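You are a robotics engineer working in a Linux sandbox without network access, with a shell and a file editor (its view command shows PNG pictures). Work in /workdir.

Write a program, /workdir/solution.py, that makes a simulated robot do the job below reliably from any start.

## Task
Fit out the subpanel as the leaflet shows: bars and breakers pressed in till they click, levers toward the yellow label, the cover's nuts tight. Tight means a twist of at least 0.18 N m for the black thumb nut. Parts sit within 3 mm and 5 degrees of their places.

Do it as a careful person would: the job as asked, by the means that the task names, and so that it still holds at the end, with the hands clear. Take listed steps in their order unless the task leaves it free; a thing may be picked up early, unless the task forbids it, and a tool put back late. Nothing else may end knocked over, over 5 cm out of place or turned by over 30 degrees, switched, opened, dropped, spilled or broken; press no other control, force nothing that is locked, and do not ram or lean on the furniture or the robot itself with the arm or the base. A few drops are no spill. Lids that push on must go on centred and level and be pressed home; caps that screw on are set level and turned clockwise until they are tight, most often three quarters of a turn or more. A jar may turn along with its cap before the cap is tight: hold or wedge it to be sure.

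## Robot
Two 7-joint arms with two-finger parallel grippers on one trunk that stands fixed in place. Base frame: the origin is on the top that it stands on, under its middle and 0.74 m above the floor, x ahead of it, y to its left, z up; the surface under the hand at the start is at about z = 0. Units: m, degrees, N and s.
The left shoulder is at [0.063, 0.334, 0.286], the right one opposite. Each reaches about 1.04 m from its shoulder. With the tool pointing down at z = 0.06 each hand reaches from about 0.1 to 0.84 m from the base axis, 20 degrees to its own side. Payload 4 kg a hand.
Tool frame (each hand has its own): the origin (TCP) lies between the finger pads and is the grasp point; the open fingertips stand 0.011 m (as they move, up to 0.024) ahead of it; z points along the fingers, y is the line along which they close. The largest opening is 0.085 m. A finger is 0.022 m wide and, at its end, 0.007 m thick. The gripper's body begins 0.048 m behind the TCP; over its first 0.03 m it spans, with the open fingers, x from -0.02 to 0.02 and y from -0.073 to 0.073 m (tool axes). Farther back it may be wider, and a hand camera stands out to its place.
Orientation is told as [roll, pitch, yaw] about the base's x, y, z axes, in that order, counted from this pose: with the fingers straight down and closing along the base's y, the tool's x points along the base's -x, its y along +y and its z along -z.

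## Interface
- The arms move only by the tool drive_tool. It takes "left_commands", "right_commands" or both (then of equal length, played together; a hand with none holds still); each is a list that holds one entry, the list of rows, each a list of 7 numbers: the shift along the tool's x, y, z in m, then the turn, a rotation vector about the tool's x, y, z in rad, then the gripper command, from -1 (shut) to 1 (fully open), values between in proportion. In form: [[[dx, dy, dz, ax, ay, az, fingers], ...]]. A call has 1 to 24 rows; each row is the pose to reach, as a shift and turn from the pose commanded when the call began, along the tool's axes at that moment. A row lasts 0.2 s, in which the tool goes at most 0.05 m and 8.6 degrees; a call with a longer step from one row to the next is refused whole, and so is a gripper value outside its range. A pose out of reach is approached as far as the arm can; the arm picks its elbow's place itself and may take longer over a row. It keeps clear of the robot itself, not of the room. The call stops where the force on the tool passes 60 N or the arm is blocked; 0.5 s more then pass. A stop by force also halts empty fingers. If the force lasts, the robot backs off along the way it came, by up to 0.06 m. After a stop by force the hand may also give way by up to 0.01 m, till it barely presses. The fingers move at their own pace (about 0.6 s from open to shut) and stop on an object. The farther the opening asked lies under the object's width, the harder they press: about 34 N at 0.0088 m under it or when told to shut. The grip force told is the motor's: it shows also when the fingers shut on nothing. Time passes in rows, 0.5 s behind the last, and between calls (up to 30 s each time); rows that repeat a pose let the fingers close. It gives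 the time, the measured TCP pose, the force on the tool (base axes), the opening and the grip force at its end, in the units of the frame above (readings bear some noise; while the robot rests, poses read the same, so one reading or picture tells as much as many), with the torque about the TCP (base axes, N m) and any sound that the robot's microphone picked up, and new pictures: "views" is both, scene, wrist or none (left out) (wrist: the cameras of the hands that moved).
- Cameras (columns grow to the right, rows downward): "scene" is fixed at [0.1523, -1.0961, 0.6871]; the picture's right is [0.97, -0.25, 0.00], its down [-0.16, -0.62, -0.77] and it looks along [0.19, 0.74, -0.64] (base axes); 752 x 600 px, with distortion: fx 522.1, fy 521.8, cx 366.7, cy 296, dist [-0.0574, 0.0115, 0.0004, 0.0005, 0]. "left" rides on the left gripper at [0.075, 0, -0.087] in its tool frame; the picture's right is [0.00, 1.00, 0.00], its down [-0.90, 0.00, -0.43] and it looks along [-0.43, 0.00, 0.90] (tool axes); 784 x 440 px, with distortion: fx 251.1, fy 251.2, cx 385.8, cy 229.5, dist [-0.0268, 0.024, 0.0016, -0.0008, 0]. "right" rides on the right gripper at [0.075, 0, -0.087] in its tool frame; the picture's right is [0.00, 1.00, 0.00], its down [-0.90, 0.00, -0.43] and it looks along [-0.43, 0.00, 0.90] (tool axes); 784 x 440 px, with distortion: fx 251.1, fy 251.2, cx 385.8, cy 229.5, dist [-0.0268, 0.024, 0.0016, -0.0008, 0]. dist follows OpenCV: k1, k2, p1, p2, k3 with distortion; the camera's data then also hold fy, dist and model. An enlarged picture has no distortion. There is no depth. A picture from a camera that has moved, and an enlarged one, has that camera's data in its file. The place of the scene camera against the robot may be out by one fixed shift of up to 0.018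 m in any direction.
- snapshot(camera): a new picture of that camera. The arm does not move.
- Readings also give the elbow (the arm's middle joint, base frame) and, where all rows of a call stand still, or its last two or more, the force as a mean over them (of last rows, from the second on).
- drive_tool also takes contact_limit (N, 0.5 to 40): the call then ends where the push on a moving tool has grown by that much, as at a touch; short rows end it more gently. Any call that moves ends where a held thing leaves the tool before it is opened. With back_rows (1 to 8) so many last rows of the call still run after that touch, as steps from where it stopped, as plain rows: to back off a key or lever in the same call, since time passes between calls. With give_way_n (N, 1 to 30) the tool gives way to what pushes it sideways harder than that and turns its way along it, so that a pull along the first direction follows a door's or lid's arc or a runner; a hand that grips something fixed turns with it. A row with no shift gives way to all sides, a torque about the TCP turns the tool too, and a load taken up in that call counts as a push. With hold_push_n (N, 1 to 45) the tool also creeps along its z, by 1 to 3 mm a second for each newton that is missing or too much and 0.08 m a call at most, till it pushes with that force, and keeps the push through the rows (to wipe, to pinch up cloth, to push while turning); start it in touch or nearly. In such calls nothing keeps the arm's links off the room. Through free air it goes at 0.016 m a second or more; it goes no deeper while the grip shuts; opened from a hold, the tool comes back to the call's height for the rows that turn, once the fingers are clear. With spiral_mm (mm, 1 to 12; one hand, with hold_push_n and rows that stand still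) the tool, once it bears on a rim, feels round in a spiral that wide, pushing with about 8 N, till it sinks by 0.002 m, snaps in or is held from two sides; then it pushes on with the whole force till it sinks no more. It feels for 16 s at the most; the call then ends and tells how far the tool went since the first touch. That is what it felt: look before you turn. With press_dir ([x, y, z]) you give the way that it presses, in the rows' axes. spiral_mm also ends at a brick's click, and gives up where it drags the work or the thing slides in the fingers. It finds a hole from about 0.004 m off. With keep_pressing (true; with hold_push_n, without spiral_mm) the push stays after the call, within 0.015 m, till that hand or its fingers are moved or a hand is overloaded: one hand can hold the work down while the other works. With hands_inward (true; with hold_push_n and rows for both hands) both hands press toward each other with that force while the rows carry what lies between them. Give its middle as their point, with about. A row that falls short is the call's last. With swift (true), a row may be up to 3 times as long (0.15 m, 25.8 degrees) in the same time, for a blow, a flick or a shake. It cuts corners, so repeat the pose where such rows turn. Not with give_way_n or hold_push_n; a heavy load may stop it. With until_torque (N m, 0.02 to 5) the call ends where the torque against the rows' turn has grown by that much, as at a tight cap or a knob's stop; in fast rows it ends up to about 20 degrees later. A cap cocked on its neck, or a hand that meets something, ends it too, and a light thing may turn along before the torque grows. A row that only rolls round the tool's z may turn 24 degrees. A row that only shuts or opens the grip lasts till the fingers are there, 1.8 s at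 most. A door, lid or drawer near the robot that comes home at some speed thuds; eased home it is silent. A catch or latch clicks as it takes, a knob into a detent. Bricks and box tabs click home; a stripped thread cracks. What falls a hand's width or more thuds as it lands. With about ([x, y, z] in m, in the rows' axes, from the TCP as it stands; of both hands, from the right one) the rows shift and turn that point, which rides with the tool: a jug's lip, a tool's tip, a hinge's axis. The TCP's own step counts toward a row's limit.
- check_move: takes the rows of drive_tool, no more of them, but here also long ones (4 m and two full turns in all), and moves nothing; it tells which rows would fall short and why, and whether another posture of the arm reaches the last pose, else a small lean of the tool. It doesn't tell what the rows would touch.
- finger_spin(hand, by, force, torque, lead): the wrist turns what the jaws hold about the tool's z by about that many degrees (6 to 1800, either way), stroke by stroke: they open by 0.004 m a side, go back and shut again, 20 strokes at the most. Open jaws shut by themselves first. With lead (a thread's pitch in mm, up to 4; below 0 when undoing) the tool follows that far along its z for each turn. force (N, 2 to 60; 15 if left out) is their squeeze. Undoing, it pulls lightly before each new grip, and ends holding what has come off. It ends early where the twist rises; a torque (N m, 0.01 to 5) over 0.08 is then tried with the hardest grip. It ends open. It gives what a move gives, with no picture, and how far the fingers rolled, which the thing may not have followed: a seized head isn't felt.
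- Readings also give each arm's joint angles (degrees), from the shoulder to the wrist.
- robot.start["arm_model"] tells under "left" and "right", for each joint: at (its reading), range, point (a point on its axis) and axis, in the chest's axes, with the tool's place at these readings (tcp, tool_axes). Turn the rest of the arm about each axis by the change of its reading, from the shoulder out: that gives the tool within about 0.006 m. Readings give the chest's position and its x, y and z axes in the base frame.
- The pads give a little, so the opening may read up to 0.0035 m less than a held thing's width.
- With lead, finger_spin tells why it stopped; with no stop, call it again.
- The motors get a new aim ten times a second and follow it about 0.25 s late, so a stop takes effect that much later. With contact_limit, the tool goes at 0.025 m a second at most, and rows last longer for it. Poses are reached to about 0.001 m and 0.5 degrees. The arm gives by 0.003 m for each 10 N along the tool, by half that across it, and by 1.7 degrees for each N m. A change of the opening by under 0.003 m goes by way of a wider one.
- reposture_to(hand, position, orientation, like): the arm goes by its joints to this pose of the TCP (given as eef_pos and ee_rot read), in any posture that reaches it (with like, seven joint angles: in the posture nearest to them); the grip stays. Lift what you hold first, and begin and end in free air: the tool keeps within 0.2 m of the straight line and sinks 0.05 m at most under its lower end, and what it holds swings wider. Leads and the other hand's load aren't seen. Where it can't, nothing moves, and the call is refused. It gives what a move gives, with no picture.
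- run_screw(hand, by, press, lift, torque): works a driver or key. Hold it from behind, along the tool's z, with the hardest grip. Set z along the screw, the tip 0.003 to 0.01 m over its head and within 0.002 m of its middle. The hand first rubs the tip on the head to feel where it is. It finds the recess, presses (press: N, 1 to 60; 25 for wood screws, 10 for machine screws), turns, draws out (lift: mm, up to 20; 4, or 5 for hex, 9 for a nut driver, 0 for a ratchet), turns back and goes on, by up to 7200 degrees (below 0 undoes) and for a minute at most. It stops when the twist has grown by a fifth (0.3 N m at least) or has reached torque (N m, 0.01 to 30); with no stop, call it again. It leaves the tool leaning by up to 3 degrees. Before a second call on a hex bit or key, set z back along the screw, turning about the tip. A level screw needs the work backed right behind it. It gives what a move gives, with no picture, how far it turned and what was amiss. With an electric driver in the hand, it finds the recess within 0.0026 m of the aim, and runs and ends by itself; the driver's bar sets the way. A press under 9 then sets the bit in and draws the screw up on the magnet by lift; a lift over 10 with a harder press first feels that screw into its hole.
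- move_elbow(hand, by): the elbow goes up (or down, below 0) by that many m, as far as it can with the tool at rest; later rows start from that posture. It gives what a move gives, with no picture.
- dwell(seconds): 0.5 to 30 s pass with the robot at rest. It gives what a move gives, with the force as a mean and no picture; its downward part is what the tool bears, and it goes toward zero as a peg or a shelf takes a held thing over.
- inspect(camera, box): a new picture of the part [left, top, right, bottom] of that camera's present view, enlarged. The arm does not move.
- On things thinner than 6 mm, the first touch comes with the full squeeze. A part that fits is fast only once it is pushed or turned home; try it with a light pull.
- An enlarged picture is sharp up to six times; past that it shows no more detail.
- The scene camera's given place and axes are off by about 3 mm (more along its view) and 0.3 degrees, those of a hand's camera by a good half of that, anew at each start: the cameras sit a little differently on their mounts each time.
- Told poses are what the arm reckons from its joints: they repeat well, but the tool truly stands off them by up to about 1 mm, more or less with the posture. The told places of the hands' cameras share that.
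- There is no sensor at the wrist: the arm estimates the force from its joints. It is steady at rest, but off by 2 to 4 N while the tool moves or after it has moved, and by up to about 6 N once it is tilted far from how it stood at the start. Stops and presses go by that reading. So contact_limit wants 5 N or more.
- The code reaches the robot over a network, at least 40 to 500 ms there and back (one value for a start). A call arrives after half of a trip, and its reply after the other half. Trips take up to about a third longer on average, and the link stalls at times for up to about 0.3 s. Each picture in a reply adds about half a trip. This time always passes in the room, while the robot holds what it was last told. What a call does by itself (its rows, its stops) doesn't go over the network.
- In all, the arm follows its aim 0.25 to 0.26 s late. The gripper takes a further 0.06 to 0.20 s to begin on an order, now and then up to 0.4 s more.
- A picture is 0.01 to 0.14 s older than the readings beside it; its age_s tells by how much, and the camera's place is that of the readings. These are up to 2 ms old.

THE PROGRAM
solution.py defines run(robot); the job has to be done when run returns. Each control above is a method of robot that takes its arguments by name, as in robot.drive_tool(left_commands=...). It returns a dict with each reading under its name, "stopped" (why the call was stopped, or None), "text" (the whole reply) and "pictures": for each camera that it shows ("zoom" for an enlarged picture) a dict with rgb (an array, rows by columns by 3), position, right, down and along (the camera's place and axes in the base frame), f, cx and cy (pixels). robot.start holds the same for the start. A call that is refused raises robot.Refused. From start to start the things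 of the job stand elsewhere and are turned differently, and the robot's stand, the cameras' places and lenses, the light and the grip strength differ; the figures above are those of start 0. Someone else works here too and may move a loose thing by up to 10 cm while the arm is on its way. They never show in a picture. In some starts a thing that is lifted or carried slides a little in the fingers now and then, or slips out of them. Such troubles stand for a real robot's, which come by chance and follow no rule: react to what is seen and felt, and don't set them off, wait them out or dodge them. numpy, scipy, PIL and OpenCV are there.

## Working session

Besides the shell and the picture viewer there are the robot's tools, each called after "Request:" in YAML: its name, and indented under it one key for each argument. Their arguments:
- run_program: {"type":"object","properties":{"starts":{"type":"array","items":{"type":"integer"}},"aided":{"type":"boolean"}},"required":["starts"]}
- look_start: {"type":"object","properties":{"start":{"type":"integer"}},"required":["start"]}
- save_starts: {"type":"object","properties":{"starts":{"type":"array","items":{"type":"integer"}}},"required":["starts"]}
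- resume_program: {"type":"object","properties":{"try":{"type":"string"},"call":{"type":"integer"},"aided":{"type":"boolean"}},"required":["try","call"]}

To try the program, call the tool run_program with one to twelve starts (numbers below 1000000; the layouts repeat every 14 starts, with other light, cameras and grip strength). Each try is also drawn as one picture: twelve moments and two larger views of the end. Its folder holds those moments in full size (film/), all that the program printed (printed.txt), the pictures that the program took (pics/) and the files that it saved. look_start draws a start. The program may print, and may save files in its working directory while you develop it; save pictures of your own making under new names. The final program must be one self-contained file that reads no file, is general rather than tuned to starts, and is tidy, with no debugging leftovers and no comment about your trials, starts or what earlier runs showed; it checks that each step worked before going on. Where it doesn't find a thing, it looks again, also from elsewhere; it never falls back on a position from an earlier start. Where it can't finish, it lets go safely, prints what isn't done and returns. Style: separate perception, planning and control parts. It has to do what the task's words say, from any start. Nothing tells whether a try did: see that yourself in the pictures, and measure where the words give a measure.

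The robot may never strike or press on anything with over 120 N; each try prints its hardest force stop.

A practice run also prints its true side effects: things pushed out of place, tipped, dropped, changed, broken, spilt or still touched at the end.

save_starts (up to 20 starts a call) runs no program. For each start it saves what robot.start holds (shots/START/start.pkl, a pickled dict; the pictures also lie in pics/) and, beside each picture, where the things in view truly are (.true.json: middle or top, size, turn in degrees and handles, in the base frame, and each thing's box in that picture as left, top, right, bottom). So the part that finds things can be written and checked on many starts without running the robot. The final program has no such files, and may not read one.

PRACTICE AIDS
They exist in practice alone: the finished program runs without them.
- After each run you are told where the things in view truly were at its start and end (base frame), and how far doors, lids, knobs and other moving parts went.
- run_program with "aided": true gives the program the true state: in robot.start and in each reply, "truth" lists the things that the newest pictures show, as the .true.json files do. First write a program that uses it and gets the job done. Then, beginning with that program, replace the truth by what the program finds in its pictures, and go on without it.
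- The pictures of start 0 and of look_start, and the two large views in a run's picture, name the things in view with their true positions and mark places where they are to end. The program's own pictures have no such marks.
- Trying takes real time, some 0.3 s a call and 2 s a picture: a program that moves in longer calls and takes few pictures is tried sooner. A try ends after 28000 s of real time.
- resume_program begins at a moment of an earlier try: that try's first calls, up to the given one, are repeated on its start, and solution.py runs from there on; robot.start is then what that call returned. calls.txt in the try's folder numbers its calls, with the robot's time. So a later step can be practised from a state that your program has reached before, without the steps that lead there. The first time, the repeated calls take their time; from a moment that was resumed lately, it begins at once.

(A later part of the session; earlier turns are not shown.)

```bash
cd /workdir; cat src/45_plan.py
```

```text
# ======================================================================================================================
# Planning: room, routes and grips
# ======================================================================================================================

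TRAVEL_HEIGHT = 0.13
# How much wider than a part the fingers open to take it (the first that there is room for), and to let it go.
SLACKS, RELEASE = (12 * MM, 8 * MM, 5 * MM), 8 * MM
LEEWAY = 6 * MM
FITTING_LEANS = (0, 7.5, 15, 22.5)
# The mast's pole between the arms, as balls.
POLE = (np.linspace((0, 0, 0.1), (-0.12, 0, 0.8), 30), np.full(30, 0.024))

# A part's pose in the tool's frame, its width between the pads, the tool's lean, and whether the hold serves for fitting.
Hold = collections.namedtuple('Hold', 'pose width cost lean fits')
# The posture from which a hand can come straight down to a pose with its fingers so far open, and a cost for tightness.
Access = collections.namedtuple('Access', 'joints opening cost')
# One trip of a part: to a `seat` in the housing's frame, or else to a `place` on the table.
Transfer = collections.namedtuple('Transfer', 'cost arm part hold seat place')
Pick = collections.namedtuple('Pick', 'cost arm hold joints')
WayIn = collections.namedtuple('WayIn', 'arm hold seat access')
# Strokes that turn a nut clockwise by `arc` degrees from the yaw `first` in its seat; `joints` is the posture above that.
Strokes = collections.namedtuple('Strokes', 'cost arm hold first arc joints')
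View = collections.namedtuple('View', 'arm joints yaw offset')


def cheapest(options):
    return min(options, key=lambda option: option.cost, default=None)


def travel(postures):
    """About how many seconds the arm needs to pass through the postures."""
    return sum(0.8 + math.degrees(np.abs(b - a).max()) / 20 for a, b in itertools.pairwise(postures))


def yaw_gap(a, b):
    return abs((a - b + 180) % 360 - 180)


def hold_for(grip, lean, less=0.0):
    """The hold with the tool leaning about the line along which the fingers close, and drawn back by `less`."""
    tool = frame(grip.centre) @ turn('z', grip.yaw) @ turn('y', lean) @ frame(axes=TOOL_DOWN)
    return Hold(inverse(tool @ shift(z=grip.bite - less - fingertip(grip.width))), grip.width, abs(lean) / 5 + less / MM, abs(lean), False)


@functools.cache
def holds_of(kind):
    """All the ways to hold a part, the plainest first."""
    holds = []
    for (number, grip), lean in itertools.product(enumerate(kind.grips + kind.spare_grips), np.arange(-135, 136, 7.5)):
        spare, corner = number >= len(kind.grips), 9 * MM * np.abs([math.sin(math.radians(lean)), math.cos(math.radians(lean))]).min()
        fits = not spare and abs(lean) in FITTING_LEANS
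        for less in np.arange(0, min(grip.bite + corner, 10 * MM) + 0.01 * MM, 2.5 * MM):
            hold = hold_for(grip, lean, less)
            points = hand_points(inverse(hold.pose), grip.width + 3 * MM)
            if kind.shape.gap(points[np.linalg.norm(points - kind.shape.middle, axis=1) < kind.shape.radius + 0.02]).min() > 0.9 * MM:
                holds += [hold._replace(pose=turn('z', flip) @ hold.pose, cost=hold.cost + spare, fits=fits) for flip in (0, 180)]
                fits = False
    return sorted(holds, key=lambda hold: hold.cost)


def from_above(pose, hold):
    """Whether the hand comes from above, with its fingers side by side, to hold a part that is so posed."""
    up = hold.pose[:3, :3] @ pose[2, :3]
    return up[2] < -0.56 and abs(up[1]) < 0.2


def ball_gap(points, centres, radii):
    """Each point's distance from the nearest ball."""
    return (cdist(points, centres) - radii).min(1)


def hand_points(tool, opening, load=None):
    """Points on the gripper, and on the load (a shape and its pose in the tool's frame)."""
    points = gripper_shape(round(opening / MM)).points
    return carry(tool, points if load is None else np.vstack([points, carry(load[1], load[0].points)]))


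def raised(tool, opening, load=None):
    """The pose straight above at which the hand and its load pass over everything."""
    return shift(z=max(0.0, TRAVEL_HEIGHT - hand_points(tool, opening, load)[:, 2].min())) @ tool


class Planner:
    """Finds postures, routes and grips that keep clear of the things and of the robot itself.

    A margin is the room that is left beyond what is wanted; it is below zero where things come too close.
    """

    def __init__(self, table, arms):
        self.table, self.arms, self.failed_grasps = table, arms, []
        self.parking = {arm: arm.chain.solve(pointing_down(0.17, arm.outward * 0.67, 0.30, -60 * arm.outward)) for arm in arms}

    def other(self, arm):
        return self.arms[1 - self.arms.index(arm)]

    def gaps(self, points, without=(), floor=0.0):
        """Each point's distance from the floor's level and the things, as far as it is under 6 cm."""
        gaps = np.minimum(points[:, 2] - floor, 0.06)
        for shape, pose in self.table.bodies(without):
            local = carry(inverse(pose), points)
            near = (np.abs(local - shape.middle) < shape.size / 2 + 0.06).all(1)
            if near.any():
                gaps[near] = np.minimum(gaps[near], shape.gap(local[near]))
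        return gaps

    def arm_margin(self, arm, joints, points, other_joints, without=()):
        """The margin of the links and the given points of the hand to the robot, and of the links to the things."""
        centres, radii, link = arm.chain.links(joints)
        other = self.other(arm).chain
        hand = carry(other.forward(other_joints)[0], [(0, 0, -0.02), (0, 0, -0.09), (0.06, 0, -0.12)])
        balls = [np.concatenate(v) for v in zip(other.links(other_joints), (hand, np.full(3, 0.075)), POLE)]
        moving = link > 0
        return min(ball_gap(points[::3], *balls).min() - 0.015,
                   ball_gap(points[::3], centres[link < 2], radii[link < 2]).min() - 0.012,
                   (ball_gap(centres[moving], *balls) - radii[moving]).min() - 0.015,
                   (self.gaps(centres[moving], without) - radii[moving]).min() + 0.01)

    def travel_margin(self, arm, joints, opening, load=None, other_joints=None):
        """The margin of a posture that the arm passes through on its travels."""
        points = hand_points(arm.chain.forward(joints)[0], opening, load)
        return min(points[:, 2].min() - (TRAVEL_HEIGHT - 0.015), self.gaps(points[::3]).min() - 0.015,
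                   self.arm_margin(arm, joints, points, self.other(arm).joints if other_joints is None else other_joints))

    def route(self, arm, goal, load=None):
        """Postures that lead from the present one to the goal, each within a short swing of the one before."""
        def drawn_in(swing, roll, height):
            joints = arm.chain.solve(pointing_down(*arm.chain.foot + (0.33, 0), height, 0) @ turn('z', 180))
            return np.r_[arm.chain.swing(swing), joints[1:6], roll[6]]

        def margin(joints):
            return self.travel_margin(arm, joints, arm.width, load)

        def keeps(postures, least):
            return all(margin(a + share * (b - a)) > least for a, b in itertools.pairwise(postures)
                       for share in np.linspace(0, 1, 2 + int(np.abs(b - a).max() / 0.08))[1:])

        start, ways = arm.joints, [[]]
        for height in (0.25, 0.36):
            first, last = drawn_in(start, start, height), drawn_in(goal, goal, height)
            ways += [[(first + last) / 2], [first], [last], [first, last],
                     [first, drawn_in(start, goal, height), last], [first, drawn_in(goal, start, height), last]]
        backed = [self.backed_off(arm, joints) for joints in (start, goal)]
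        ways += [[*before, *way, *after] for way in ways for before, after in (([backed[0]], []), ([], [backed[1]]), ([backed[0]], [backed[1]]))]
        ways.sort(key=lambda way: travel([start, *way, goal]))
        at_ends = min(0, margin(start), margin(goal))
        for least, way in itertools.product((at_ends - 2 * MM, at_ends - 8 * MM), ways):
            if keeps([start, *way, goal], least):
                return [p for a, b in itertools.pairwise([start, *way, goal])
                        for p in np.linspace(a, b, 2 + int(abs(arm.chain.swing(b) - arm.chain.swing(a)) / 1.2))[1:]]
        raise Trouble(f'the {arm.side} arm has no free way')

    @staticmethod
    def backed_off(arm, joints):
        """A posture near this one with the hand higher and farther from the robot."""
        tool = arm.chain.forward(joints)[0]
        inward = unit(np.r_[arm.chain.foot - tool[:2, 3], 0]) * (np.linalg.norm(arm.chain.foot - tool[:2, 3]) > 0.5)
        posture = arm.chain.solve(frame((0.08, 0, 0.04) + 0.08 * inward) @ tool, joints)
        return joints if posture is None else posture

    def start_cost(self, arm, joints):
        """About how long it takes to clear the other arm away, calibrate this one and bring it into a posture."""
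        other = self.other(arm)
        clearing = 0 if self.is_parked(other) else travel([other.joints, self.parking[other]]) + 5
        return clearing + 15 * (not arm.calibrated) + travel([arm.joints, joints])

    def is_parked(self, arm):
        return distance(arm.pose, arm.chain.forward(self.parking[arm])[0]) < 0.02

    def views(self, arms, point, offsets, height):
        """Postures from which a hand's camera looks down on a point that lies one of the offsets ahead of it."""
        for arm, yaw, offset in itertools.product(arms, range(0, 360, 15), offsets):
            tool = standing(*point[:2], height, yaw) @ pointing_down(CAMERA_ON_TOOL[0, 3] - offset, 0, 0, 0)
            joints = arm.chain.solve(tool)
            if joints is not None and self.travel_margin(arm, joints, FULL_OPENING, None, self.parking[self.other(arm)]) > 0.01:
                yield View(arm, joints, yaw, offset)

    def search_view(self, point, earlier):
        """A view of the point, from another side than the earlier ones."""
        def cost(view):
            novelty = min([90, *(yaw_gap(view.yaw, v.yaw) for v in earlier)])
            return self.start_cost(view.arm, view.joints) + 100 * view.offset - novelty / 3
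        return min(self.views(self.arms, point, (0.07, 0.17), 0.26), key=cost, default=None)

    def housing_views(self, arm):
        """Three views of the housing from far apart, if possible facing its long walls."""
        housing = self.table.housing.pose

        def merit(views):
            apart = min(yaw_gap(a.yaw, b.yaw) for a, b in itertools.combinations(views, 2))
            walls = sum(any(v.offset > 0.15 and yaw_gap(v.yaw, yaw_of(housing) + side) < 25 for v in views) for side in (90, -90))
            return min(apart, 80) + 40 * walls - travel([arm.joints, *(v.joints for v in views)])

        views = sorted(self.views([arm], housing[:3, 3], (0.1, 0.2), 0.24), key=lambda v: v.joints[6])
        triples = [*itertools.combinations(views, 3), *itertools.combinations(views[::-1], 3)]
        if not triples:
            raise Trouble(f'the {arm.side} hand cannot look at the housing')
        return max(triples, key=merit)

    def access(self, arm, pose, hold, part, slacks=(RELEASE,), leeway=0.0):
        """How the arm gets down to the part in this hold, were the part at this pose; None if it cannot.

        With a leeway, a plan that was made before is kept although the margins have shrunk a little.
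        """
        tool, load, without = pose @ inverse(hold.pose), (part.shape, hold.pose), [part]
        if (joints := arm.chain.solve(tool, leeway=leeway)) is None:
            return None
        floor = min(carry(pose, part.shape.points)[:, 2].min(), 4 * MM)

        def clearance(slack):
            points = hand_points(tool, min(hold.width + slack, FULL_OPENING))
            return min(self.gaps(points, without, floor).min(), slack / 2)

        slack = max(slacks, key=clearance)
        opening, gap = min(hold.width + slack, FULL_OPENING), clearance(slack)
        if gap < 1.2 * MM - leeway / 8:
            return None
        top, margin, at_limit = raised(tool, opening, load), np.inf, np.inf
        for share in (0, 0.5, 1):
            tool_there = blend(tool, top, share)
            if (joints := arm.chain.solve(tool_there, joints, leeway)) is None:
                return None
            points = hand_points(tool_there, opening, load)
            margin = min(margin, self.arm_margin(arm, joints, points, self.parking[self.other(arm)], without))
            at_limit = min(at_limit, np.degrees(np.minimum(joints - arm.chain.low, arm.chain.high - joints)).min())
            if margin < -leeway:
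                return None
        cost = 2 * max(0, slacks[0] / 2 - gap) / MM + 0.5 * max(0, 14 - hand_points(tool, opening)[:, 2].min() / MM)
        cost += 0.5 * max(0, 10 - at_limit) + max(0, 12 - margin / MM)
        cost += 25 * sum(distance(tool, t) < 0.006 and angle_between(tool, t) < 20 for t in self.failed_grasps)
        return Access(joints, opening, cost)

    def ways_in(self, part, seat):
        """The ways to bring a part into the seat. The tool leans only as far as it must to have room."""
        ways, known = [], {}
        for lean in FITTING_LEANS:
            holds = [hold for hold in holds_of(part.kind) if hold.fits and hold.lean == lean]
            for arm, hold, degrees in itertools.product(self.arms, holds, part.kind.turns):
                turned = seat @ turn('z', degrees)
                key = arm, (np.round(turned @ inverse(hold.pose), 3) + 0.0).tobytes()
                if key not in known:
                    known[key] = self.access(arm, self.table.housing.pose @ turned, hold, part)
                if known[key]:
                    ways.append(WayIn(arm, hold, turned, known[key]))
            if any(way.access.cost < 7 for way in ways):
                break
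        return ways

    def fitting(self, part, pose, ways):
        """The best trip straight into the seat by one of these ways, for a part at this pose; or None."""
        transfers = []
        for _, group in itertools.groupby(ways if tilt_of(pose) < 15 else (), lambda way: (way.arm, id(way.hold))):
            group = list(group)
            if pick := self.access(group[0].arm, pose, group[0].hold, part, SLACKS):
                for arm, hold, seat, put in group:
                    cost = self.start_cost(arm, pick.joints) + travel([pick.joints, put.joints]) + pick.cost + 2 * put.cost
                    transfers.append(Transfer(cost + hold.cost, arm, part, hold, seat, None))
        return cheapest(transfers)

    def strokes(self, seat):
        """The best strokes for running a nut down at this seat, or None. The tool leans only where it has no room to roll."""
        nut, options = Thing(NUT.shape, self.table.housing.pose @ seat, NUT), []
        for size in FITTING_LEANS:
            for arm, lean in itertools.product(self.arms, {size, -size}):
                hold = hold_for(NUT.grips[0], lean)
                free = [self.access(arm, nut.pose @ turn('z', -15 * i), hold, nut, SLACKS[:1]) for i in range(24)] * 2
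                for first, count in itertools.product(range(24), range(4, 14)):
                    arc = free[first:first + count]
                    if all(arc) and np.abs(np.diff([access.joints for access in arc], axis=0)).max() < 1:
                        cost = self.start_cost(arm, arc[0].joints) + 4 * max(access.cost for access in arc) + 600 / (count - 1) + 5 * size
                        options.append(Strokes(cost, arm, hold, -15 * first, 15 * (count - 1), arc[0].joints))
            if options and cheapest(options).cost < 100:
                break
        return cheapest(options)

    def free_spots(self, part, seat):
        """Spots on the bare table, the handiest for this part and its seat first."""
        room = self.table.room[self.table.room[:, 2] > part.shape.size[:2].min() / 2 + 0.02]
        room = room[self.gaps(np.c_[room[:, :2], np.full(len(room), 0.07)], [part]) > 0.035]
        from_feet = cdist(room[:, :2], [arm.chain.foot for arm in self.arms]).min(1)
        goal = carry(self.table.housing.pose, seat[:3, 3])
        cost = np.linalg.norm(room[:, :2] - goal[:2], axis=1) + 0.5 * np.linalg.norm(room[:, :2] - part.middle[:2], axis=1)
        cost += 5 * np.maximum(0, 0.25 - from_feet) - 4 * np.minimum(room[:, 2], 0.07)
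        spots = []
        for spot in room[np.argsort(cost), :2]:
            if all(np.linalg.norm(spot - other) > 0.05 for other in spots):
                spots.append(spot)
        return spots[:25]

    def fits_on_table(self, part, pose):
        points = carry(pose, part.shape.points[::5])
        room = self.table.room[cdist(points[:, :2], self.table.room[:, :2]).argmin(1), 2]
        gaps = [shape.gap(carry(inverse(at), points)).min() for shape, at in self.table.bodies([part])]
        return room.min() > 0.014 and min(gaps) > 0.025

    def places(self, part, seat, rest):
        """Poses on the table in which the part can be laid, a list for each spot."""
        for spot in self.free_spots(part, seat):
            poses = [standing(*spot, 0, yaw) @ rest for yaw in range(0, 360, 30)]
            yield [pose for pose in poses if self.fits_on_table(part, pose)]

    def setting_down(self, part, picks, places, onward):
        """The best trip with one of the picks to one of the places. `onward` tells the cost of going on from a place."""
        transfers = []
        for poses in places:
            puts = [Transfer(pick.cost + travel([pick.joints, put.joints]) + put.cost, pick.arm, part, pick.hold, None, pose)
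                    for pose, pick in itertools.product(poses, picks)
                    if (put := self.access(pick.arm, pose, pick.hold, part))]
            options = {id(put.place): put for put in sorted(puts, key=lambda put: -put.cost)}
            for put in sorted(options.values(), key=lambda put: put.cost)[:6]:
                if following := onward(put.place):
                    transfers.append(put._replace(cost=put.cost + following.cost))
            if len(transfers) > 5:
                break
        return cheapest(transfers)

    def picks(self, part, pose, rest, count):
        """The best few ways to take up a part at this pose so that it can be laid down in the given rest."""
        picks = []
        for hold in holds_of(part.kind):
            if len(picks) >= count and 2 * hold.cost > sorted(pick.cost for pick in picks)[count - 1]:
                break
            laid = hand_points(rest @ inverse(hold.pose), hold.width + RELEASE) if from_above(pose, hold) and from_above(rest, hold) else None
            for arm in self.arms if laid is not None and laid[:, 2].min() > 1.5 * MM else ():
                if access := self.access(arm, pose, hold, part, SLACKS):
                    cost = 2 * hold.cost + access.cost + 0.5 * self.start_cost(arm, access.joints)
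                    picks.append(Pick(cost, arm, hold, access.joints))
        picks.sort(key=lambda pick: pick.cost)
        return picks[:count] + [pick for pick in picks[count:] if pick.arm is not picks[0].arm][:1]

    def relay(self, part, seat, ways):
        """A trip to a better place on the table, for a part that lies too near an arm's foot, too far off or tumbled."""
        rests = part.kind.rests
        lying = max(rests, key=lambda rest: rest[2, :3] @ part.pose[2, :3] + 2 * rest[2, 2] * part.pose[2, 2] - rest[2, 2] ** 2)

        def onward(place):
            if tilt_of(place) < 15:
                return self.fitting(part, place, ways)
            return cheapest(pick for rest in rests if tilt_of(rest) < tilt_of(place) - 30 for pick in self.picks(part, place, rest, 1))

        for rest in [rest for rest in rests if tilt_of(rest) < tilt_of(lying) - 30] + [lying]:
            picks = self.picks(part, part.pose, rest, 3)
            if picks and (transfer := self.setting_down(part, picks, self.places(part, seat, rest), onward)):
                return transfer
        return None

    def transfer(self, kind, seat):
        """The next trip that brings a part of this kind to the seat, or nearer to it."""
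        parts = sorted((part for part in self.table.parts if part.kind is kind), key=lambda part: tilt_of(part.pose))
        ways = self.ways_in(parts[0], seat) if parts else []
        direct = cheapest(filter(None, (self.fitting(part, part.pose, ways) for part in parts)))
        return direct or next(filter(None, (self.relay(part, seat, ways) for part in parts if ways)), None)

    def laying_aside(self, arm, part, hold, seat):
        """Where an arm can lay down the part that it holds, or None."""
        pick = Pick(0, arm, hold, arm.joints)
        for rest in part.kind.rests:
            if from_above(rest, hold) and (transfer := self.setting_down(part, [pick], self.places(part, seat, rest), lambda _: pick)):
                return transfer.place
        return None
```

```bash
cd /workdir; cat src/60_arm.py; cat src/40_kin.py
```

```text
# ======================================================================================================================
# Control: one arm
# ======================================================================================================================

class Link:
    """The line to the robot. It keeps the last readings, and whether the last sound was that of a catch taking."""

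    def __init__(self, robot):
        self.robot, self.readings, self.clicked = robot, dict(robot.start), False

    def call(self, control, **arguments):
        try:
            reply = getattr(self.robot, control)(**arguments)
        except self.robot.Refused as refusal:
            raise Trouble(f'{control} was refused: {refusal}') from None
        for sound in re.findall('snap|click|pop', str(reply.get('heard'))):
            self.clicked = sound != 'pop'
        self.readings.update(reply)
        return reply


class Arm:
    """Moves one hand by poses in the base frame and takes its camera's pictures."""

    def __init__(self, link, side):
        self.link, self.side, self.outward = link, side, 1 if side == 'left' else -1
        self.chain = Chain(link.readings, side)
        self.aim, self.opening, self.stopped = self.pose, FULL_OPENING, None
        self.camera_fix, self.calibrated = np.zeros(6), False
        lens = link.readings['pictures'][side]
        self.focal, self.centre = lens['f'], np.array([lens['cx'], lens['cy']])
        self.picture_size = np.array(lens['rgb'].shape[1::-1])

    def reading(self, name):
        return np.array(self.link.readings[f'{self.side}_{name}'], float)

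    @property
    def pose(self):
        return frame(self.reading('eef_pos'), Rotation.from_euler('xyz', self.reading('ee_rot'), degrees=True).as_matrix() @ TOOL_DOWN)

    @property
    def joints(self):
        return np.radians(self.reading('joint angles'))

    @property
    def width(self):
        return float(self.reading('gripper_width'))

    def command(self, control, goal, **arguments):
        """Make a call that should end at the goal. Returns whether it got there without a stop."""
        self.stopped = self.link.call(control, **arguments)['stopped']
        self.aim = self.pose if self.stopped or goal is None else goal
        return not self.stopped

    def rows(self, poses, openings):
        rows = []
        for pose, opening in zip(poses, openings):
            step, fingers = inverse(self.aim) @ pose, float(np.clip(2 * opening / FULL_OPENING - 1, -1, 1))
            rows.append([*step[:3, 3].tolist(), *rotation_vector(step[:3, :3]).tolist(), fingers])
        return {f'{self.side}_commands': [rows]}

    def follow(self, poses, **options):
        """Drive through the poses, one to a row. Returns whether the last one was commanded without a stop."""
        parts = (poses[first:first + 24] for first in range(0, len(poses), 24))
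        return all(self.command('drive_tool', part[-1], views='none', **self.rows(part, [self.opening] * 24), **options) for part in parts)

    def steps(self, waypoints, step, rest=0):
        """Rows along the waypoints, none longer than `step` or 7.5 degrees, easing in and out."""
        poses = [self.aim, *waypoints]
        lengths = [max(distance(a, b) / step, angle_between(a, b) / 7.5, 1e-6) for a, b in itertools.pairwise(poses)]
        marks = np.r_[0, np.cumsum(lengths)]
        sizes = np.ones(math.ceil(marks[-1] - 1e-3) or 1)
        if len(sizes) > 2:
            sizes = np.r_[0.35, 0.7, sizes[2:], 0.65, 0.3]
        rows = []
        for mark in np.cumsum(sizes) / sizes.sum() * marks[-1]:
            i = min(np.searchsorted(marks, mark, 'right') - 1, len(lengths) - 1)
            rows.append(blend(poses[i], poses[i + 1], min(1.0, (mark - marks[i]) / lengths[i])))
        return rows + rows[-1:] * rest

    def move(self, *waypoints, step=0.044, rest=0, **options):
        return self.follow(self.steps(waypoints, step, rest), **options)

    def settle(self, target):
        """Go to a pose nearby in free air and take out what error remains."""
        self.move(target, step=0.02, rest=1)
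        for _ in range(2):
            if distance(self.pose, target) < 0.3 * MM and angle_between(self.pose, target) < 0.25:
                break
            self.aim = self.pose
            self.follow([target] * 2)

    def lower(self, depth, force):
        """Go straight down slowly until the push has grown by the force. Returns whether it did."""
        return not self.move(shift(z=-depth) @ self.aim, step=1.8 * MM, contact_limit=force)

    def reposture(self, joints):
        pose = self.chain.forward(joints)[0]
        angles = Rotation.from_matrix(pose[:3, :3] @ TOOL_DOWN).as_euler('xyz', degrees=True)
        return self.command('reposture_to', pose, hand=self.side, position=pose[:3, 3].tolist(), orientation=angles.tolist(),
                            like=np.degrees(joints).tolist())

    def set_fingers(self, opening):
        self.opening = min(opening, FULL_OPENING)
        self.follow([self.aim])

    def stroke(self, poses, squeeze, torque):
        """From beside the first pose: shut the fingers to `squeeze` there, and turn through the other poses.

        Returns whether the twist grew by the torque on the way.
        """
        self.aim, openings = self.pose, [self.opening] + [squeeze] * len(poses)
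        self.opening, poses = squeeze, [poses[0], *poses][:24]
        if self.command('drive_tool', poses[-1], views='none', until_torque=torque, **self.rows(poses, openings)):
            return False
        if 'torque' not in self.stopped:
            raise Trouble(f'the {self.side} hand was stopped: {self.stopped}')
        return True

    def look(self, points, margin=0.0):
        """An enlarged picture that holds these points and a margin around them."""
        local = carry(inverse(self.pose @ CAMERA_ON_TOOL), np.atleast_2d(points))
        depth = np.maximum(local[:, 2:], 0.02)
        pixels, border = self.centre + self.focal * local[:, :2] / depth, self.focal * margin / depth + 4
        low, high = (np.clip(v, 0, self.picture_size) for v in ((pixels - border).min(0), (pixels + border).max(0)))
        size = self.picture_size * max(((high - low) / self.picture_size).max(), 1 / 6)
        corner = np.clip((low + high - size) / 2, 0, self.picture_size - size)
        return self.picture(corner, size)

    def look_around(self, share):
        """A picture of a share of the camera's view, on the side away from the fingers."""
        return self.picture(np.array([self.picture_size[0] * (1 - share) / 2, 0]), self.picture_size * share)

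    def picture(self, corner, size):
        reply = self.link.call('inspect', camera=self.side, box=[int(round(v)) for v in (*corner, *(corner + size))])
        return Picture(reply['pictures']['zoom'], self.camera_fix, self.pose, self.width)

# ======================================================================================================================
# Planning: the arms' kinematics
# ======================================================================================================================

class Chain:
    """One arm's joints, from the model that the robot tells at its start. Angles are in radians."""

    WRIST_TO_TCP = 0.31
    MARGINS = np.radians([6, 6, 6, 0, 6, 6, 6])

    def __init__(self, start, side):
        model = start['arm_model'][side]
        chest = frame(start['chest position'], np.array(start['chest axes']).T)
        self.zero = np.radians(model['at'])
        self.low, self.high = np.radians(model['range']).T + np.array([self.MARGINS, -self.MARGINS])
        self.low[3], self.high[3] = self.low[3] + math.radians(8), self.high[3] - math.radians(1)
        self.points, self.axes = carry(chest, model['point']), unit(np.array(model['axis']) @ chest[:3, :3].T)
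        self.tool = chest @ frame(model['tcp'], Rotation.from_matrix(np.array(model['tool_axes']).T).as_matrix())
        self.cross = np.array([np.cross(np.eye(3), axis) for axis in self.axes])
        self.foot = self.points[0, :2]

    def forward(self, joints):
        """The tool's pose, and a point on each joint's axis with that axis."""
        change = (joints - self.zero)[:, None, None]
        turns = np.eye(3) + np.sin(change) * self.cross + (1 - np.cos(change)) * (self.cross @ self.cross)
        axes, offset = np.eye(3), np.zeros(3)
        points, directions = np.empty((7, 3)), np.empty((7, 3))
        for i in range(7):
            points[i], directions[i] = axes @ self.points[i] + offset, axes @ self.axes[i]
            axes = axes @ turns[i]
            offset = points[i] - axes @ self.points[i]
        return frame(offset, axes) @ self.tool, points, directions

    def swing(self, joints):
        """The first joint's angle that points the arm at where its wrist is in this posture."""
        x, y = self.forward(joints)[1][5, :2] - self.foot
        return math.atan2(y, x) * np.sign(self.axes[0, 2])

    def solve(self, pose, near=None, leeway=0.0):
        """Joint angles for a tool pose with the elbow straight up, or None. A leeway (m) loosens the joints' limits."""
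        wrist = pose[:3, 3] - self.WRIST_TO_TCP * pose[:3, 2] - self.points[1]
        if not 0.22 - leeway < np.linalg.norm(wrist) < 0.75 + leeway:
            return None
        if near is None:
            joints = np.radians([0.0, 25, 0, 90, 0, 65, 0])
            joints[0] = math.atan2(wrist[1], wrist[0]) * np.sign(self.axes[0, 2])
            tool, _, directions = self.forward(joints)
            spin = tool[:3, :3].T @ pose[:3, :3]
            joints[6] = math.atan2(spin[1, 0] - spin[0, 1], spin[0, 0] + spin[1, 1]) * np.sign(directions[6] @ tool[:3, 2])
        else:
            joints = near.copy()
        free = [0, 1, 3, 4, 5, 6]
        for _ in range(25):
            tool, points, directions = self.forward(joints)
            error = np.r_[pose[:3, 3] - tool[:3, 3], 0.3 * cv2.Rodrigues(pose[:3, :3] @ tool[:3, :3].T)[0][:, 0]]
            if np.abs(error).max() < 0.3 * MM:
                if near is None:
                    joints = (joints + np.pi) % (2 * np.pi) - np.pi
                return joints if (np.minimum(joints - self.low, self.high - joints) > -2 * leeway).all() else None
            slopes = np.vstack([np.cross(directions, tool[:3, 3] - points).T, 0.3 * directions.T])[:, free]
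            step = slopes.T @ np.linalg.solve(slopes @ slopes.T + 1e-4 * np.eye(6), error)
            joints[free] += step / max(1, np.abs(step).max() / 0.5)
        return None

    def links(self, joints):
        """Balls that cover the column, upper arm, forearm and wrist: their centres, radii, and which link each is of."""
        tool, points, _ = self.forward(joints)
        corners = [np.r_[self.foot, 0.02], points[1], points[3], points[5], tool[:3, 3] - 0.15 * tool[:3, 2]]
        centres = np.vstack([np.linspace(a, b, 12) for a, b in itertools.pairwise(corners)])
        return centres, np.repeat([0.047, 0.055, 0.048, 0.043], 12), np.repeat(range(4), 12)
```

```bash
cd /workdir; cat src/70_job.py
```

```text
# ======================================================================================================================
# Control: the job
# ======================================================================================================================

class Fitter:
    """Works through the leaflet's steps with one arm at a time, while the other waits out of the way."""

    ATTEMPTS = 10
    HOVER = 4 * MM
    TIGHTENING_TORQUE = 0.32
    # Where to try next, when a part does not go into its seat: x and y in millimetres, and degrees.
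    FEELERS = [standing(x * MM, y * MM, 0, yaw) for x, y, yaw in (
        (0, 0, 0), (0, 0, 0), (0.9, 0, 0), (-0.9, 0, 0), (0, 0.9, 0), (0, -0.9, 0), (0, 0, 0.35), (0, 0, -0.35),
        (1.8, 0, 0), (-1.8, 0, 0), (0, 1.8, 0), (0, -1.8, 0))]

    def __init__(self, robot):
        self.link, self.table = Link(robot), Table()
        self.arms = [Arm(self.link, 'left'), Arm(self.link, 'right')]
        self.planner = Planner(self.table, self.arms)
        self.steps = list(STEPS)
        self.arm, self.held, self.hold = self.arms[0], None, None
        self.last_seen, self.label_known, self.placed = [], False, None

    # Moving about

    @property
    def load(self):
        return self.held and (self.held.shape, self.hold.pose)

    def go(self, arm, joints):
        for posture in self.planner.route(arm, joints, self.load):
            arrived = arm.reposture(posture)
            self.check_grip()
            if not arrived:
                raise Trouble(f'the {arm.side} arm was stopped: {arm.stopped}')

    def take_over(self, arm):
        """Clear the other arm away, so that this one can work."""
        other = self.planner.other(arm)
        if not self.planner.is_parked(other):
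            self.go(other, self.planner.parking[other])
        self.arm = arm

    def prepare(self, arm):
        self.take_over(arm)
        if not arm.calibrated:
            self.study_housing()

    def rise(self):
        top = raised(self.arm.aim, self.arm.width, self.load)
        if distance(top, self.arm.aim) > 3 * MM:
            self.arm.move(top, step=0.02, rest=1)
        self.check_grip()

    def go_and_open(self, arm, joints):
        self.go(arm, joints)
        arm.set_fingers(FULL_OPENING)

    # Finding the things

    def missing(self):
        needed = collections.Counter(kind for kind, _ in self.steps)
        return list((needed - collections.Counter(part.kind for part in self.table.parts)).elements())

    def survey(self):
        """Look over the whole table with both hands, until the housing is found."""
        outer_first = sorted(self.arms, key=lambda arm: -abs(arm.pose[1, 3]))
        for x, aside in ((0.33, 0.0), (0.3, -0.08), (0.36, 0.06)):
            def station(arm, y):
                return arm.chain.solve(pointing_down(x, arm.outward * (y + aside), 0.34, -90 * arm.outward))

            for arm in outer_first[::-1]:
                self.go(arm, station(arm, 0.6))
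            pictures = []
            for self.arm in outer_first:
                for y in (0.6, 0.35, 0.09):
                    self.go_and_open(self.arm, station(self.arm, y))
                    pictures.append(self.arm.look_around(0.65))
                if self.arm is outer_first[0]:
                    self.go(self.arm, self.planner.parking[self.arm])
            housing = find_housing(pictures)
            if housing.score > 0.45:
                self.table.housing, self.table.span = Thing(HOUSING, housing.pose), find_span(pictures)
                leaflet = find_leaflet(pictures, [(HOUSING, housing.pose)])
                if leaflet.score > 0.3:
                    self.table.leaflet = Thing(LEAFLET, leaflet.pose)
                self.take_stock(pictures)
                self.table.room = find_room(pictures, self.table)
                return
        raise Trouble('the housing was not found')

    def forget(self, part):
        self.last_seen.insert(0, part.middle)
        self.table.parts.remove(part)

    def take_stock(self, pictures):
        """Drop the parts that are no longer where they were, and find those that are missing."""
        for part in list(self.table.parts):
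            others = self.table.bodies([part])
            views = [p for p in pictures if in_plain_view(p, part.middle, others) and unit(p.eye - part.middle)[2] > 0.8]
            if views and part.kind is not COVER and max(seen_again(p, part, others).score for p in views) < 0.35:
                self.forget(part)
        self.table.parts += find_parts(pictures, self.missing(), self.table)

    def search(self, kind):
        """Look for a missing part where something was last seen, from several sides, and then all over the table."""
        start = self.last_seen[0] if self.last_seen else self.arm.pose[:3, 3]
        grid = [np.array([x, y, 0]) for x in (0.2, 0.42) for y in np.linspace(self.table.span[0] + 0.13, self.table.span[1] - 0.13, 6)]
        places = [*(self.last_seen[:2] * 3), *sorted(grid, key=lambda place: np.linalg.norm(place - start))]
        views = []
        for place in places:
            if kind not in self.missing():
                break
            if view := self.planner.search_view(place, views[-2:]):
                views.append(view)
                self.take_over(view.arm)
                self.go_and_open(view.arm, view.joints)
                self.take_stock([view.arm.look_around(0.7)])
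        if not self.missing():
            self.last_seen.clear()

    def study_housing(self):
        """From three sides: find the camera's true place on the working hand, and the wall that bears the label."""
        arm, housing = self.arm, self.table.housing
        pictures = []
        for view in self.planner.housing_views(arm):
            self.go_and_open(arm, view.joints)
            pictures.append(arm.look(housing.corners))
        fit = calibrate(pictures, housing, self.table.bodies([housing]))
        if fit.score < 0.6:
            arm.camera_fix[:] = 0
            self.find_housing_again(pictures)
            raise Trouble('the housing is not where it was')
        housing.pose = fit.pose
        if not self.label_known:
            evidence = label_evidence(pictures, housing.pose)
            if abs(evidence) < 0.2:
                raise Trouble('the yellow label was not seen')
            housing.pose, self.label_known = housing.pose @ turn('z', 0 if evidence > 0 else 180), True
        arm.calibrated = True

    def find_housing_again(self, pictures):
        housing = self.table.housing
        fit = find_housing(pictures, housing.shape)
        if fit.score > 0.5:
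            housing.pose = fit.pose @ turn('z', 0 if yaw_gap(yaw_of(fit.pose), yaw_of(housing.pose)) < 90 else 180)

    # Taking a part

    def check_grip(self):
        if self.held and self.arm.width < self.hold.width - 5 * MM:
            self.last_seen.insert(0, (self.arm.pose @ self.hold.pose)[:3, 3])
            self.held = None
            raise Trouble('it slipped out of the fingers')

    def watch(self, part, pictures):
        """Take one more picture of a loose part and bring its pose up to date."""
        pictures.append(self.arm.look(part.corners, 0.012))
        found = refit_resting(pictures, part, self.table.bodies([part]))
        if found.score < LEAST_SCORE:
            self.forget(part)
            self.rise()
            self.arm.set_fingers(FULL_OPENING)
            self.take_stock([self.arm.look_around(0.85)])
            raise Trouble('it is not where it was')
        part.pose = found.pose

    def pick(self, part, hold):
        arm, pictures = self.arm, []

        def access():
            if found := self.planner.access(arm, part.pose, hold, part, SLACKS, LEEWAY):
                return found
            raise Trouble('it lies otherwise than it seemed')

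        self.go_and_open(arm, access().joints)
        self.watch(part, pictures)
        grasp, opening = part.pose @ inverse(hold.pose), access().opening
        arm.opening = opening
        self.planner.failed_grasps.append(grasp)
        arm.move(raised(grasp, opening, (part.shape, hold.pose)), step=0.02, rest=1)
        if not arm.move(shift(z=0.03) @ grasp, step=5 * MM, rest=1, contact_limit=8):
            raise Trouble('the hand met something on its way down')
        self.watch(part, pictures)
        grasp = part.pose @ inverse(hold.pose)
        arm.settle(shift(z=0.03) @ grasp)
        if not arm.move(grasp, step=3 * MM, rest=1, contact_limit=7) and arm.pose[2, 3] > grasp[2, 3] + 2.5 * MM:
            raise Trouble('the fingers met something')
        taken = inverse(arm.pose) @ part.pose
        arm.set_fingers(0)
        if abs(arm.width - hold.width) > 3.5 * MM:
            arm.set_fingers(opening)
            self.rise()
            self.forget(part)
            raise Trouble('the fingers did not close on it as they should')
        self.planner.failed_grasps.pop()
        self.table.parts.remove(part)
        self.held, self.hold = part, hold._replace(pose=frame((taken[0, 3], hold.pose[1, 3], taken[2, 3]), hold.pose[:3, :3]))
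        self.rise()

    # Putting it down

    def tool_for(self, pose):
        return pose @ inverse(self.hold.pose)

    def carry_over(self, pose):
        access = self.planner.access(self.arm, pose, self.hold, self.held, leeway=LEEWAY)
        if not access:
            raise Trouble('the hand cannot get down with it there')
        self.go(self.arm, access.joints)
        self.arm.follow([self.arm.aim])

    def let_go(self):
        part, part.pose = self.held, self.arm.pose @ self.hold.pose
        self.held = None
        self.arm.set_fingers(self.hold.width + RELEASE)
        return part

    def set_down(self, place):
        self.carry_over(place)
        held = self.arm.pose @ self.hold.pose
        picture = self.arm.look(carry(held, self.held.shape.corners), 0.015)
        fit = refit_held(picture, self.held.shape, self.hold.pose, self.table.bodies())
        if fit.score > 0.45 and self.planner.access(self.arm, place, self.hold._replace(pose=fit.pose), self.held, leeway=LEEWAY):
            self.hold = self.hold._replace(pose=fit.pose)
        self.arm.move(raised(self.tool_for(place), self.hold.width, self.load), step=0.02)
        if self.arm.move(shift(z=0.008) @ self.tool_for(place), step=5 * MM, contact_limit=7):
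            self.arm.lower(0.016, 6)
        self.check_grip()
        if (self.arm.pose @ self.hold.pose)[2, 3] > place[2, 3] + 8 * MM:
            self.table.room[np.linalg.norm(self.table.room[:, :2] - place[:2, 3], axis=1) < 0.08, 2] = 0
            raise Trouble('something is in the way where it should be laid down')
        part = self.let_go()
        part.pose = place
        self.table.parts.append(part)
        self.rise()

    def sight(self, seat):
        """See in one picture how the part sits in the fingers and where the housing stands."""
        housing, part = self.table.housing, self.held
        self.check_grip()
        point = carry(housing.pose, seat[:3, 3])
        around = point + 0.06 * np.array([(1, 0, 0), (-1, 0, 0), (0, 1, 0), (0, -1, 0)])
        picture = self.arm.look([*carry(self.arm.pose @ self.hold.pose, part.shape.corners), *around], 0.004)
        held = refit_held(picture, part.shape, self.hold.pose, self.table.bodies())
        if held.score < 0.4:
            raise Trouble('it does not sit in the fingers as it should')
        self.hold = self.hold._replace(pose=held.pose)
        fit = refit_housing(picture, housing, [*self.table.bodies([housing]), (part.shape, picture.tool @ held.pose)], point)
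        if fit.score < 0.45:
            self.arm.calibrated = False
            raise Trouble('the housing is not where it was')
        housing.pose = fit.pose

    def press(self, seat):
        """Push the part down into its seat. Returns whether it is home."""
        kind = self.held.kind
        self.link.clicked = False
        for force in (8, 16, 24):
            def height():
                return (inverse(self.table.housing.pose @ seat) @ self.arm.pose @ self.hold.pose)[2, 3] - kind.thread

            self.arm.lower(max(height(), 0) + 0.004 + force * 0.4 * MM, force)
            self.check_grip()
            if self.link.clicked if kind.clicks else height() < 3.5 * MM and force > 8:
                return True
            if height() > 3.5 * MM and force > 8:
                break
        return False

    def install(self, seat):
        arm, housing, kind = self.arm, self.table.housing, self.held.kind

        def over_seat(offset):
            return self.tool_for(housing.pose @ shift(z=kind.lead_in + self.HOVER) @ offset)

        self.carry_over(housing.pose @ seat)
        self.sight(seat)
        if not self.planner.access(arm, housing.pose @ seat, self.hold, self.held, leeway=LEEWAY):
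            raise Trouble('it has slid too far in the fingers')
        beside = over_seat(shift(x=kind.aside) @ seat)
        arm.settle(raised(beside, self.hold.width, self.load))
        arm.move(beside, step=5 * MM, rest=1, contact_limit=8)
        for number, feeler in enumerate(self.FEELERS):
            if number < 2:
                self.sight(seat)
            arm.settle(over_seat(seat @ feeler))
            if self.press(seat):
                self.let_go()
                return
            arm.move(over_seat(seat @ feeler), step=0.01, rest=1)
        raise Trouble('it does not go into its seat')

    def seen_in_seat(self, kind, seat):
        """From above, with the hand clear: the pose, in its seat's frame, of the part that has been placed there."""
        housing = self.table.housing
        self.rise()
        corners = carry(housing.pose @ seat, kind.shape.corners)
        picture = self.arm.look(corners, 0.03)
        others = self.table.bodies([housing])
        fit = refit_housing(picture, housing, [*others, (kind.shape, housing.pose @ seat)], corners.mean(0))
        housing.pose = fit.pose if fit.score > 0.45 else housing.pose
        pose = housing.pose @ seat
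        if kind.thread:
            guess = vote([picture], kind.shape, pose, twists(z=(14, 1)), self.table.bodies())
            fit = refine([picture], kind.shape, guess.pose, spreads(0.05, 0.05, 3, 0.1, 0.1, 0.1), self.table.bodies())
        else:
            fit = refine([picture], kind.shape, pose, spreads(1, 1, 1, 1, 1, 1), self.table.bodies())
        if fit.score < 0.3:
            self.last_seen.insert(0, corners.mean(0))
            self.placed = None
            raise Trouble('it has not stayed in its seat')
        return inverse(pose) @ fit.pose

    def run_down(self, seat, strokes, height):
        """Turn a nut that is so high over its seat, stroke by stroke. Returns whether the twist rose twice running."""
        arm, hold = self.arm, strokes.hold

        def turned(degrees):
            return self.table.housing.pose @ seat @ standing(0, 0, height, strokes.first - degrees) @ inverse(hold.pose)

        def arc(step, degrees=strokes.arc):
            return [turned(d) for d in np.linspace(0, degrees, 1 + math.ceil(degrees / step))]

        arm.opening = hold.width + SLACKS[0]
        arm.settle(raised(turned(0), arm.opening))
        if not arm.move(turned(0), step=5 * MM, rest=1, contact_limit=8):
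            raise Trouble('the hand met something on its way down')
        rises, fast = 0, 8 if hold.lean else 23
        for _ in range(math.ceil((height / THREAD_PITCH + 2.5) * 360 / strokes.arc)):
            gently = rises or height < 0.5 * MM
            risen = arm.stroke(arc(8 if gently else fast), hold.width - (9 if gently else 6) * MM, self.TIGHTENING_TORQUE)
            degrees = min((45 - yaw_of(inverse(turned(0) @ hold.pose) @ arm.pose @ hold.pose)) % 360 - 45, strokes.arc)
            rises = rises + 1 if risen else 0
            height = max(0.0, height - degrees / 360 * THREAD_PITCH)
            arm.opening = hold.width + RELEASE
            arm.follow([arm.aim, *arc(fast, max(degrees, 0))[::-1]])
            if rises > 1:
                return True
        return False

    def tighten(self, seat):
        """Run down the nut that has been set on its stud, and see that it is down."""
        strokes = self.planner.strokes(seat)
        if not strokes:
            raise Trouble('there is no room to turn it')
        self.prepare(strokes.arm)
        self.go(strokes.arm, strokes.joints)
        if not self.run_down(seat, strokes, max(0.0, self.seen_in_seat(NUT, seat)[2, 3])):
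            raise Trouble('it does not tighten on its stud')
        if self.seen_in_seat(NUT, seat)[2, 3] > 2 * MM:
            raise Trouble('it is not down yet')

    # The steps

    def regain_order(self, seat):
        """After a setback: get the hand up, and lay down what it holds."""
        self.check_grip()
        self.rise()
        if self.held:
            place = self.planner.laying_aside(self.arm, self.held, self.hold, seat)
            self.set_down(self.held.pose if place is None else place)

    def fetch(self, kind, seat):
        """Bring a part one trip nearer to its seat, or into it."""
        if kind in self.missing():
            self.search(kind)
        transfer = self.planner.transfer(kind, seat)
        if transfer and not transfer.arm.calibrated:
            self.prepare(transfer.arm)
            transfer = self.planner.transfer(kind, seat)
        if not transfer:
            for part in [part for part in self.table.parts if part.kind is kind]:
                self.forget(part)
            raise Trouble('none is in sight and within reach')
        self.prepare(transfer.arm)
        self.pick(transfer.part, transfer.hold)
        if transfer.seat is None:
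            self.set_down(transfer.place)
        else:
            self.install(transfer.seat)
            self.placed = transfer.seat

    def advance(self, kind, seat):
        """Take a step as far as one trip goes. Returns whether the part is fitted now."""
        self.regain_order(seat)
        if self.placed is None:
            self.fetch(kind, seat)
        if self.placed is None:
            return False
        if kind.thread:
            self.tighten(seat)
        elif np.linalg.norm(self.seen_in_seat(kind, self.placed)[:3, 3]) > 3 * MM and not kind.clicks:
            raise Trouble('it is not home in its seat')
        self.placed = None
        return True

    def do_step(self):
        kind, offset = self.steps[0][0], np.array(self.steps[0][1]) * MM
        self.planner.failed_grasps.clear()
        for _ in range(self.ATTEMPTS):
            try:
                if self.advance(kind, frame(offset)):
                    self.table.housing.shape = self.table.housing.shape.joined(kind.shape, offset)
                    self.steps.pop(0)
                    return
            except Trouble as trouble:
                print(f'{kind.name}: {trouble}')
        raise Trouble(f'the {kind.name} could not be fitted')

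    def withdraw(self):
        """Lay down whatever is held, and take both hands clear."""
        try:
            self.regain_order(np.eye(4))
        except Trouble:
            if self.held:
                self.arm.lower(TRAVEL_HEIGHT + 0.05, 6)
                self.let_go()
                self.rise()
        with contextlib.suppress(Trouble):
            self.take_over(self.planner.other(self.arm))


def run(robot):
    fitter = Fitter(robot)
    try:
        fitter.survey()
        while fitter.steps:
            fitter.do_step()
        print('The subpanel is fitted out.')
    except Trouble as trouble:
        print(f'Stopped, as {trouble}. Not done: {", ".join(kind.name for kind, _ in fitter.steps)}.')
    fitter.withdraw()
```

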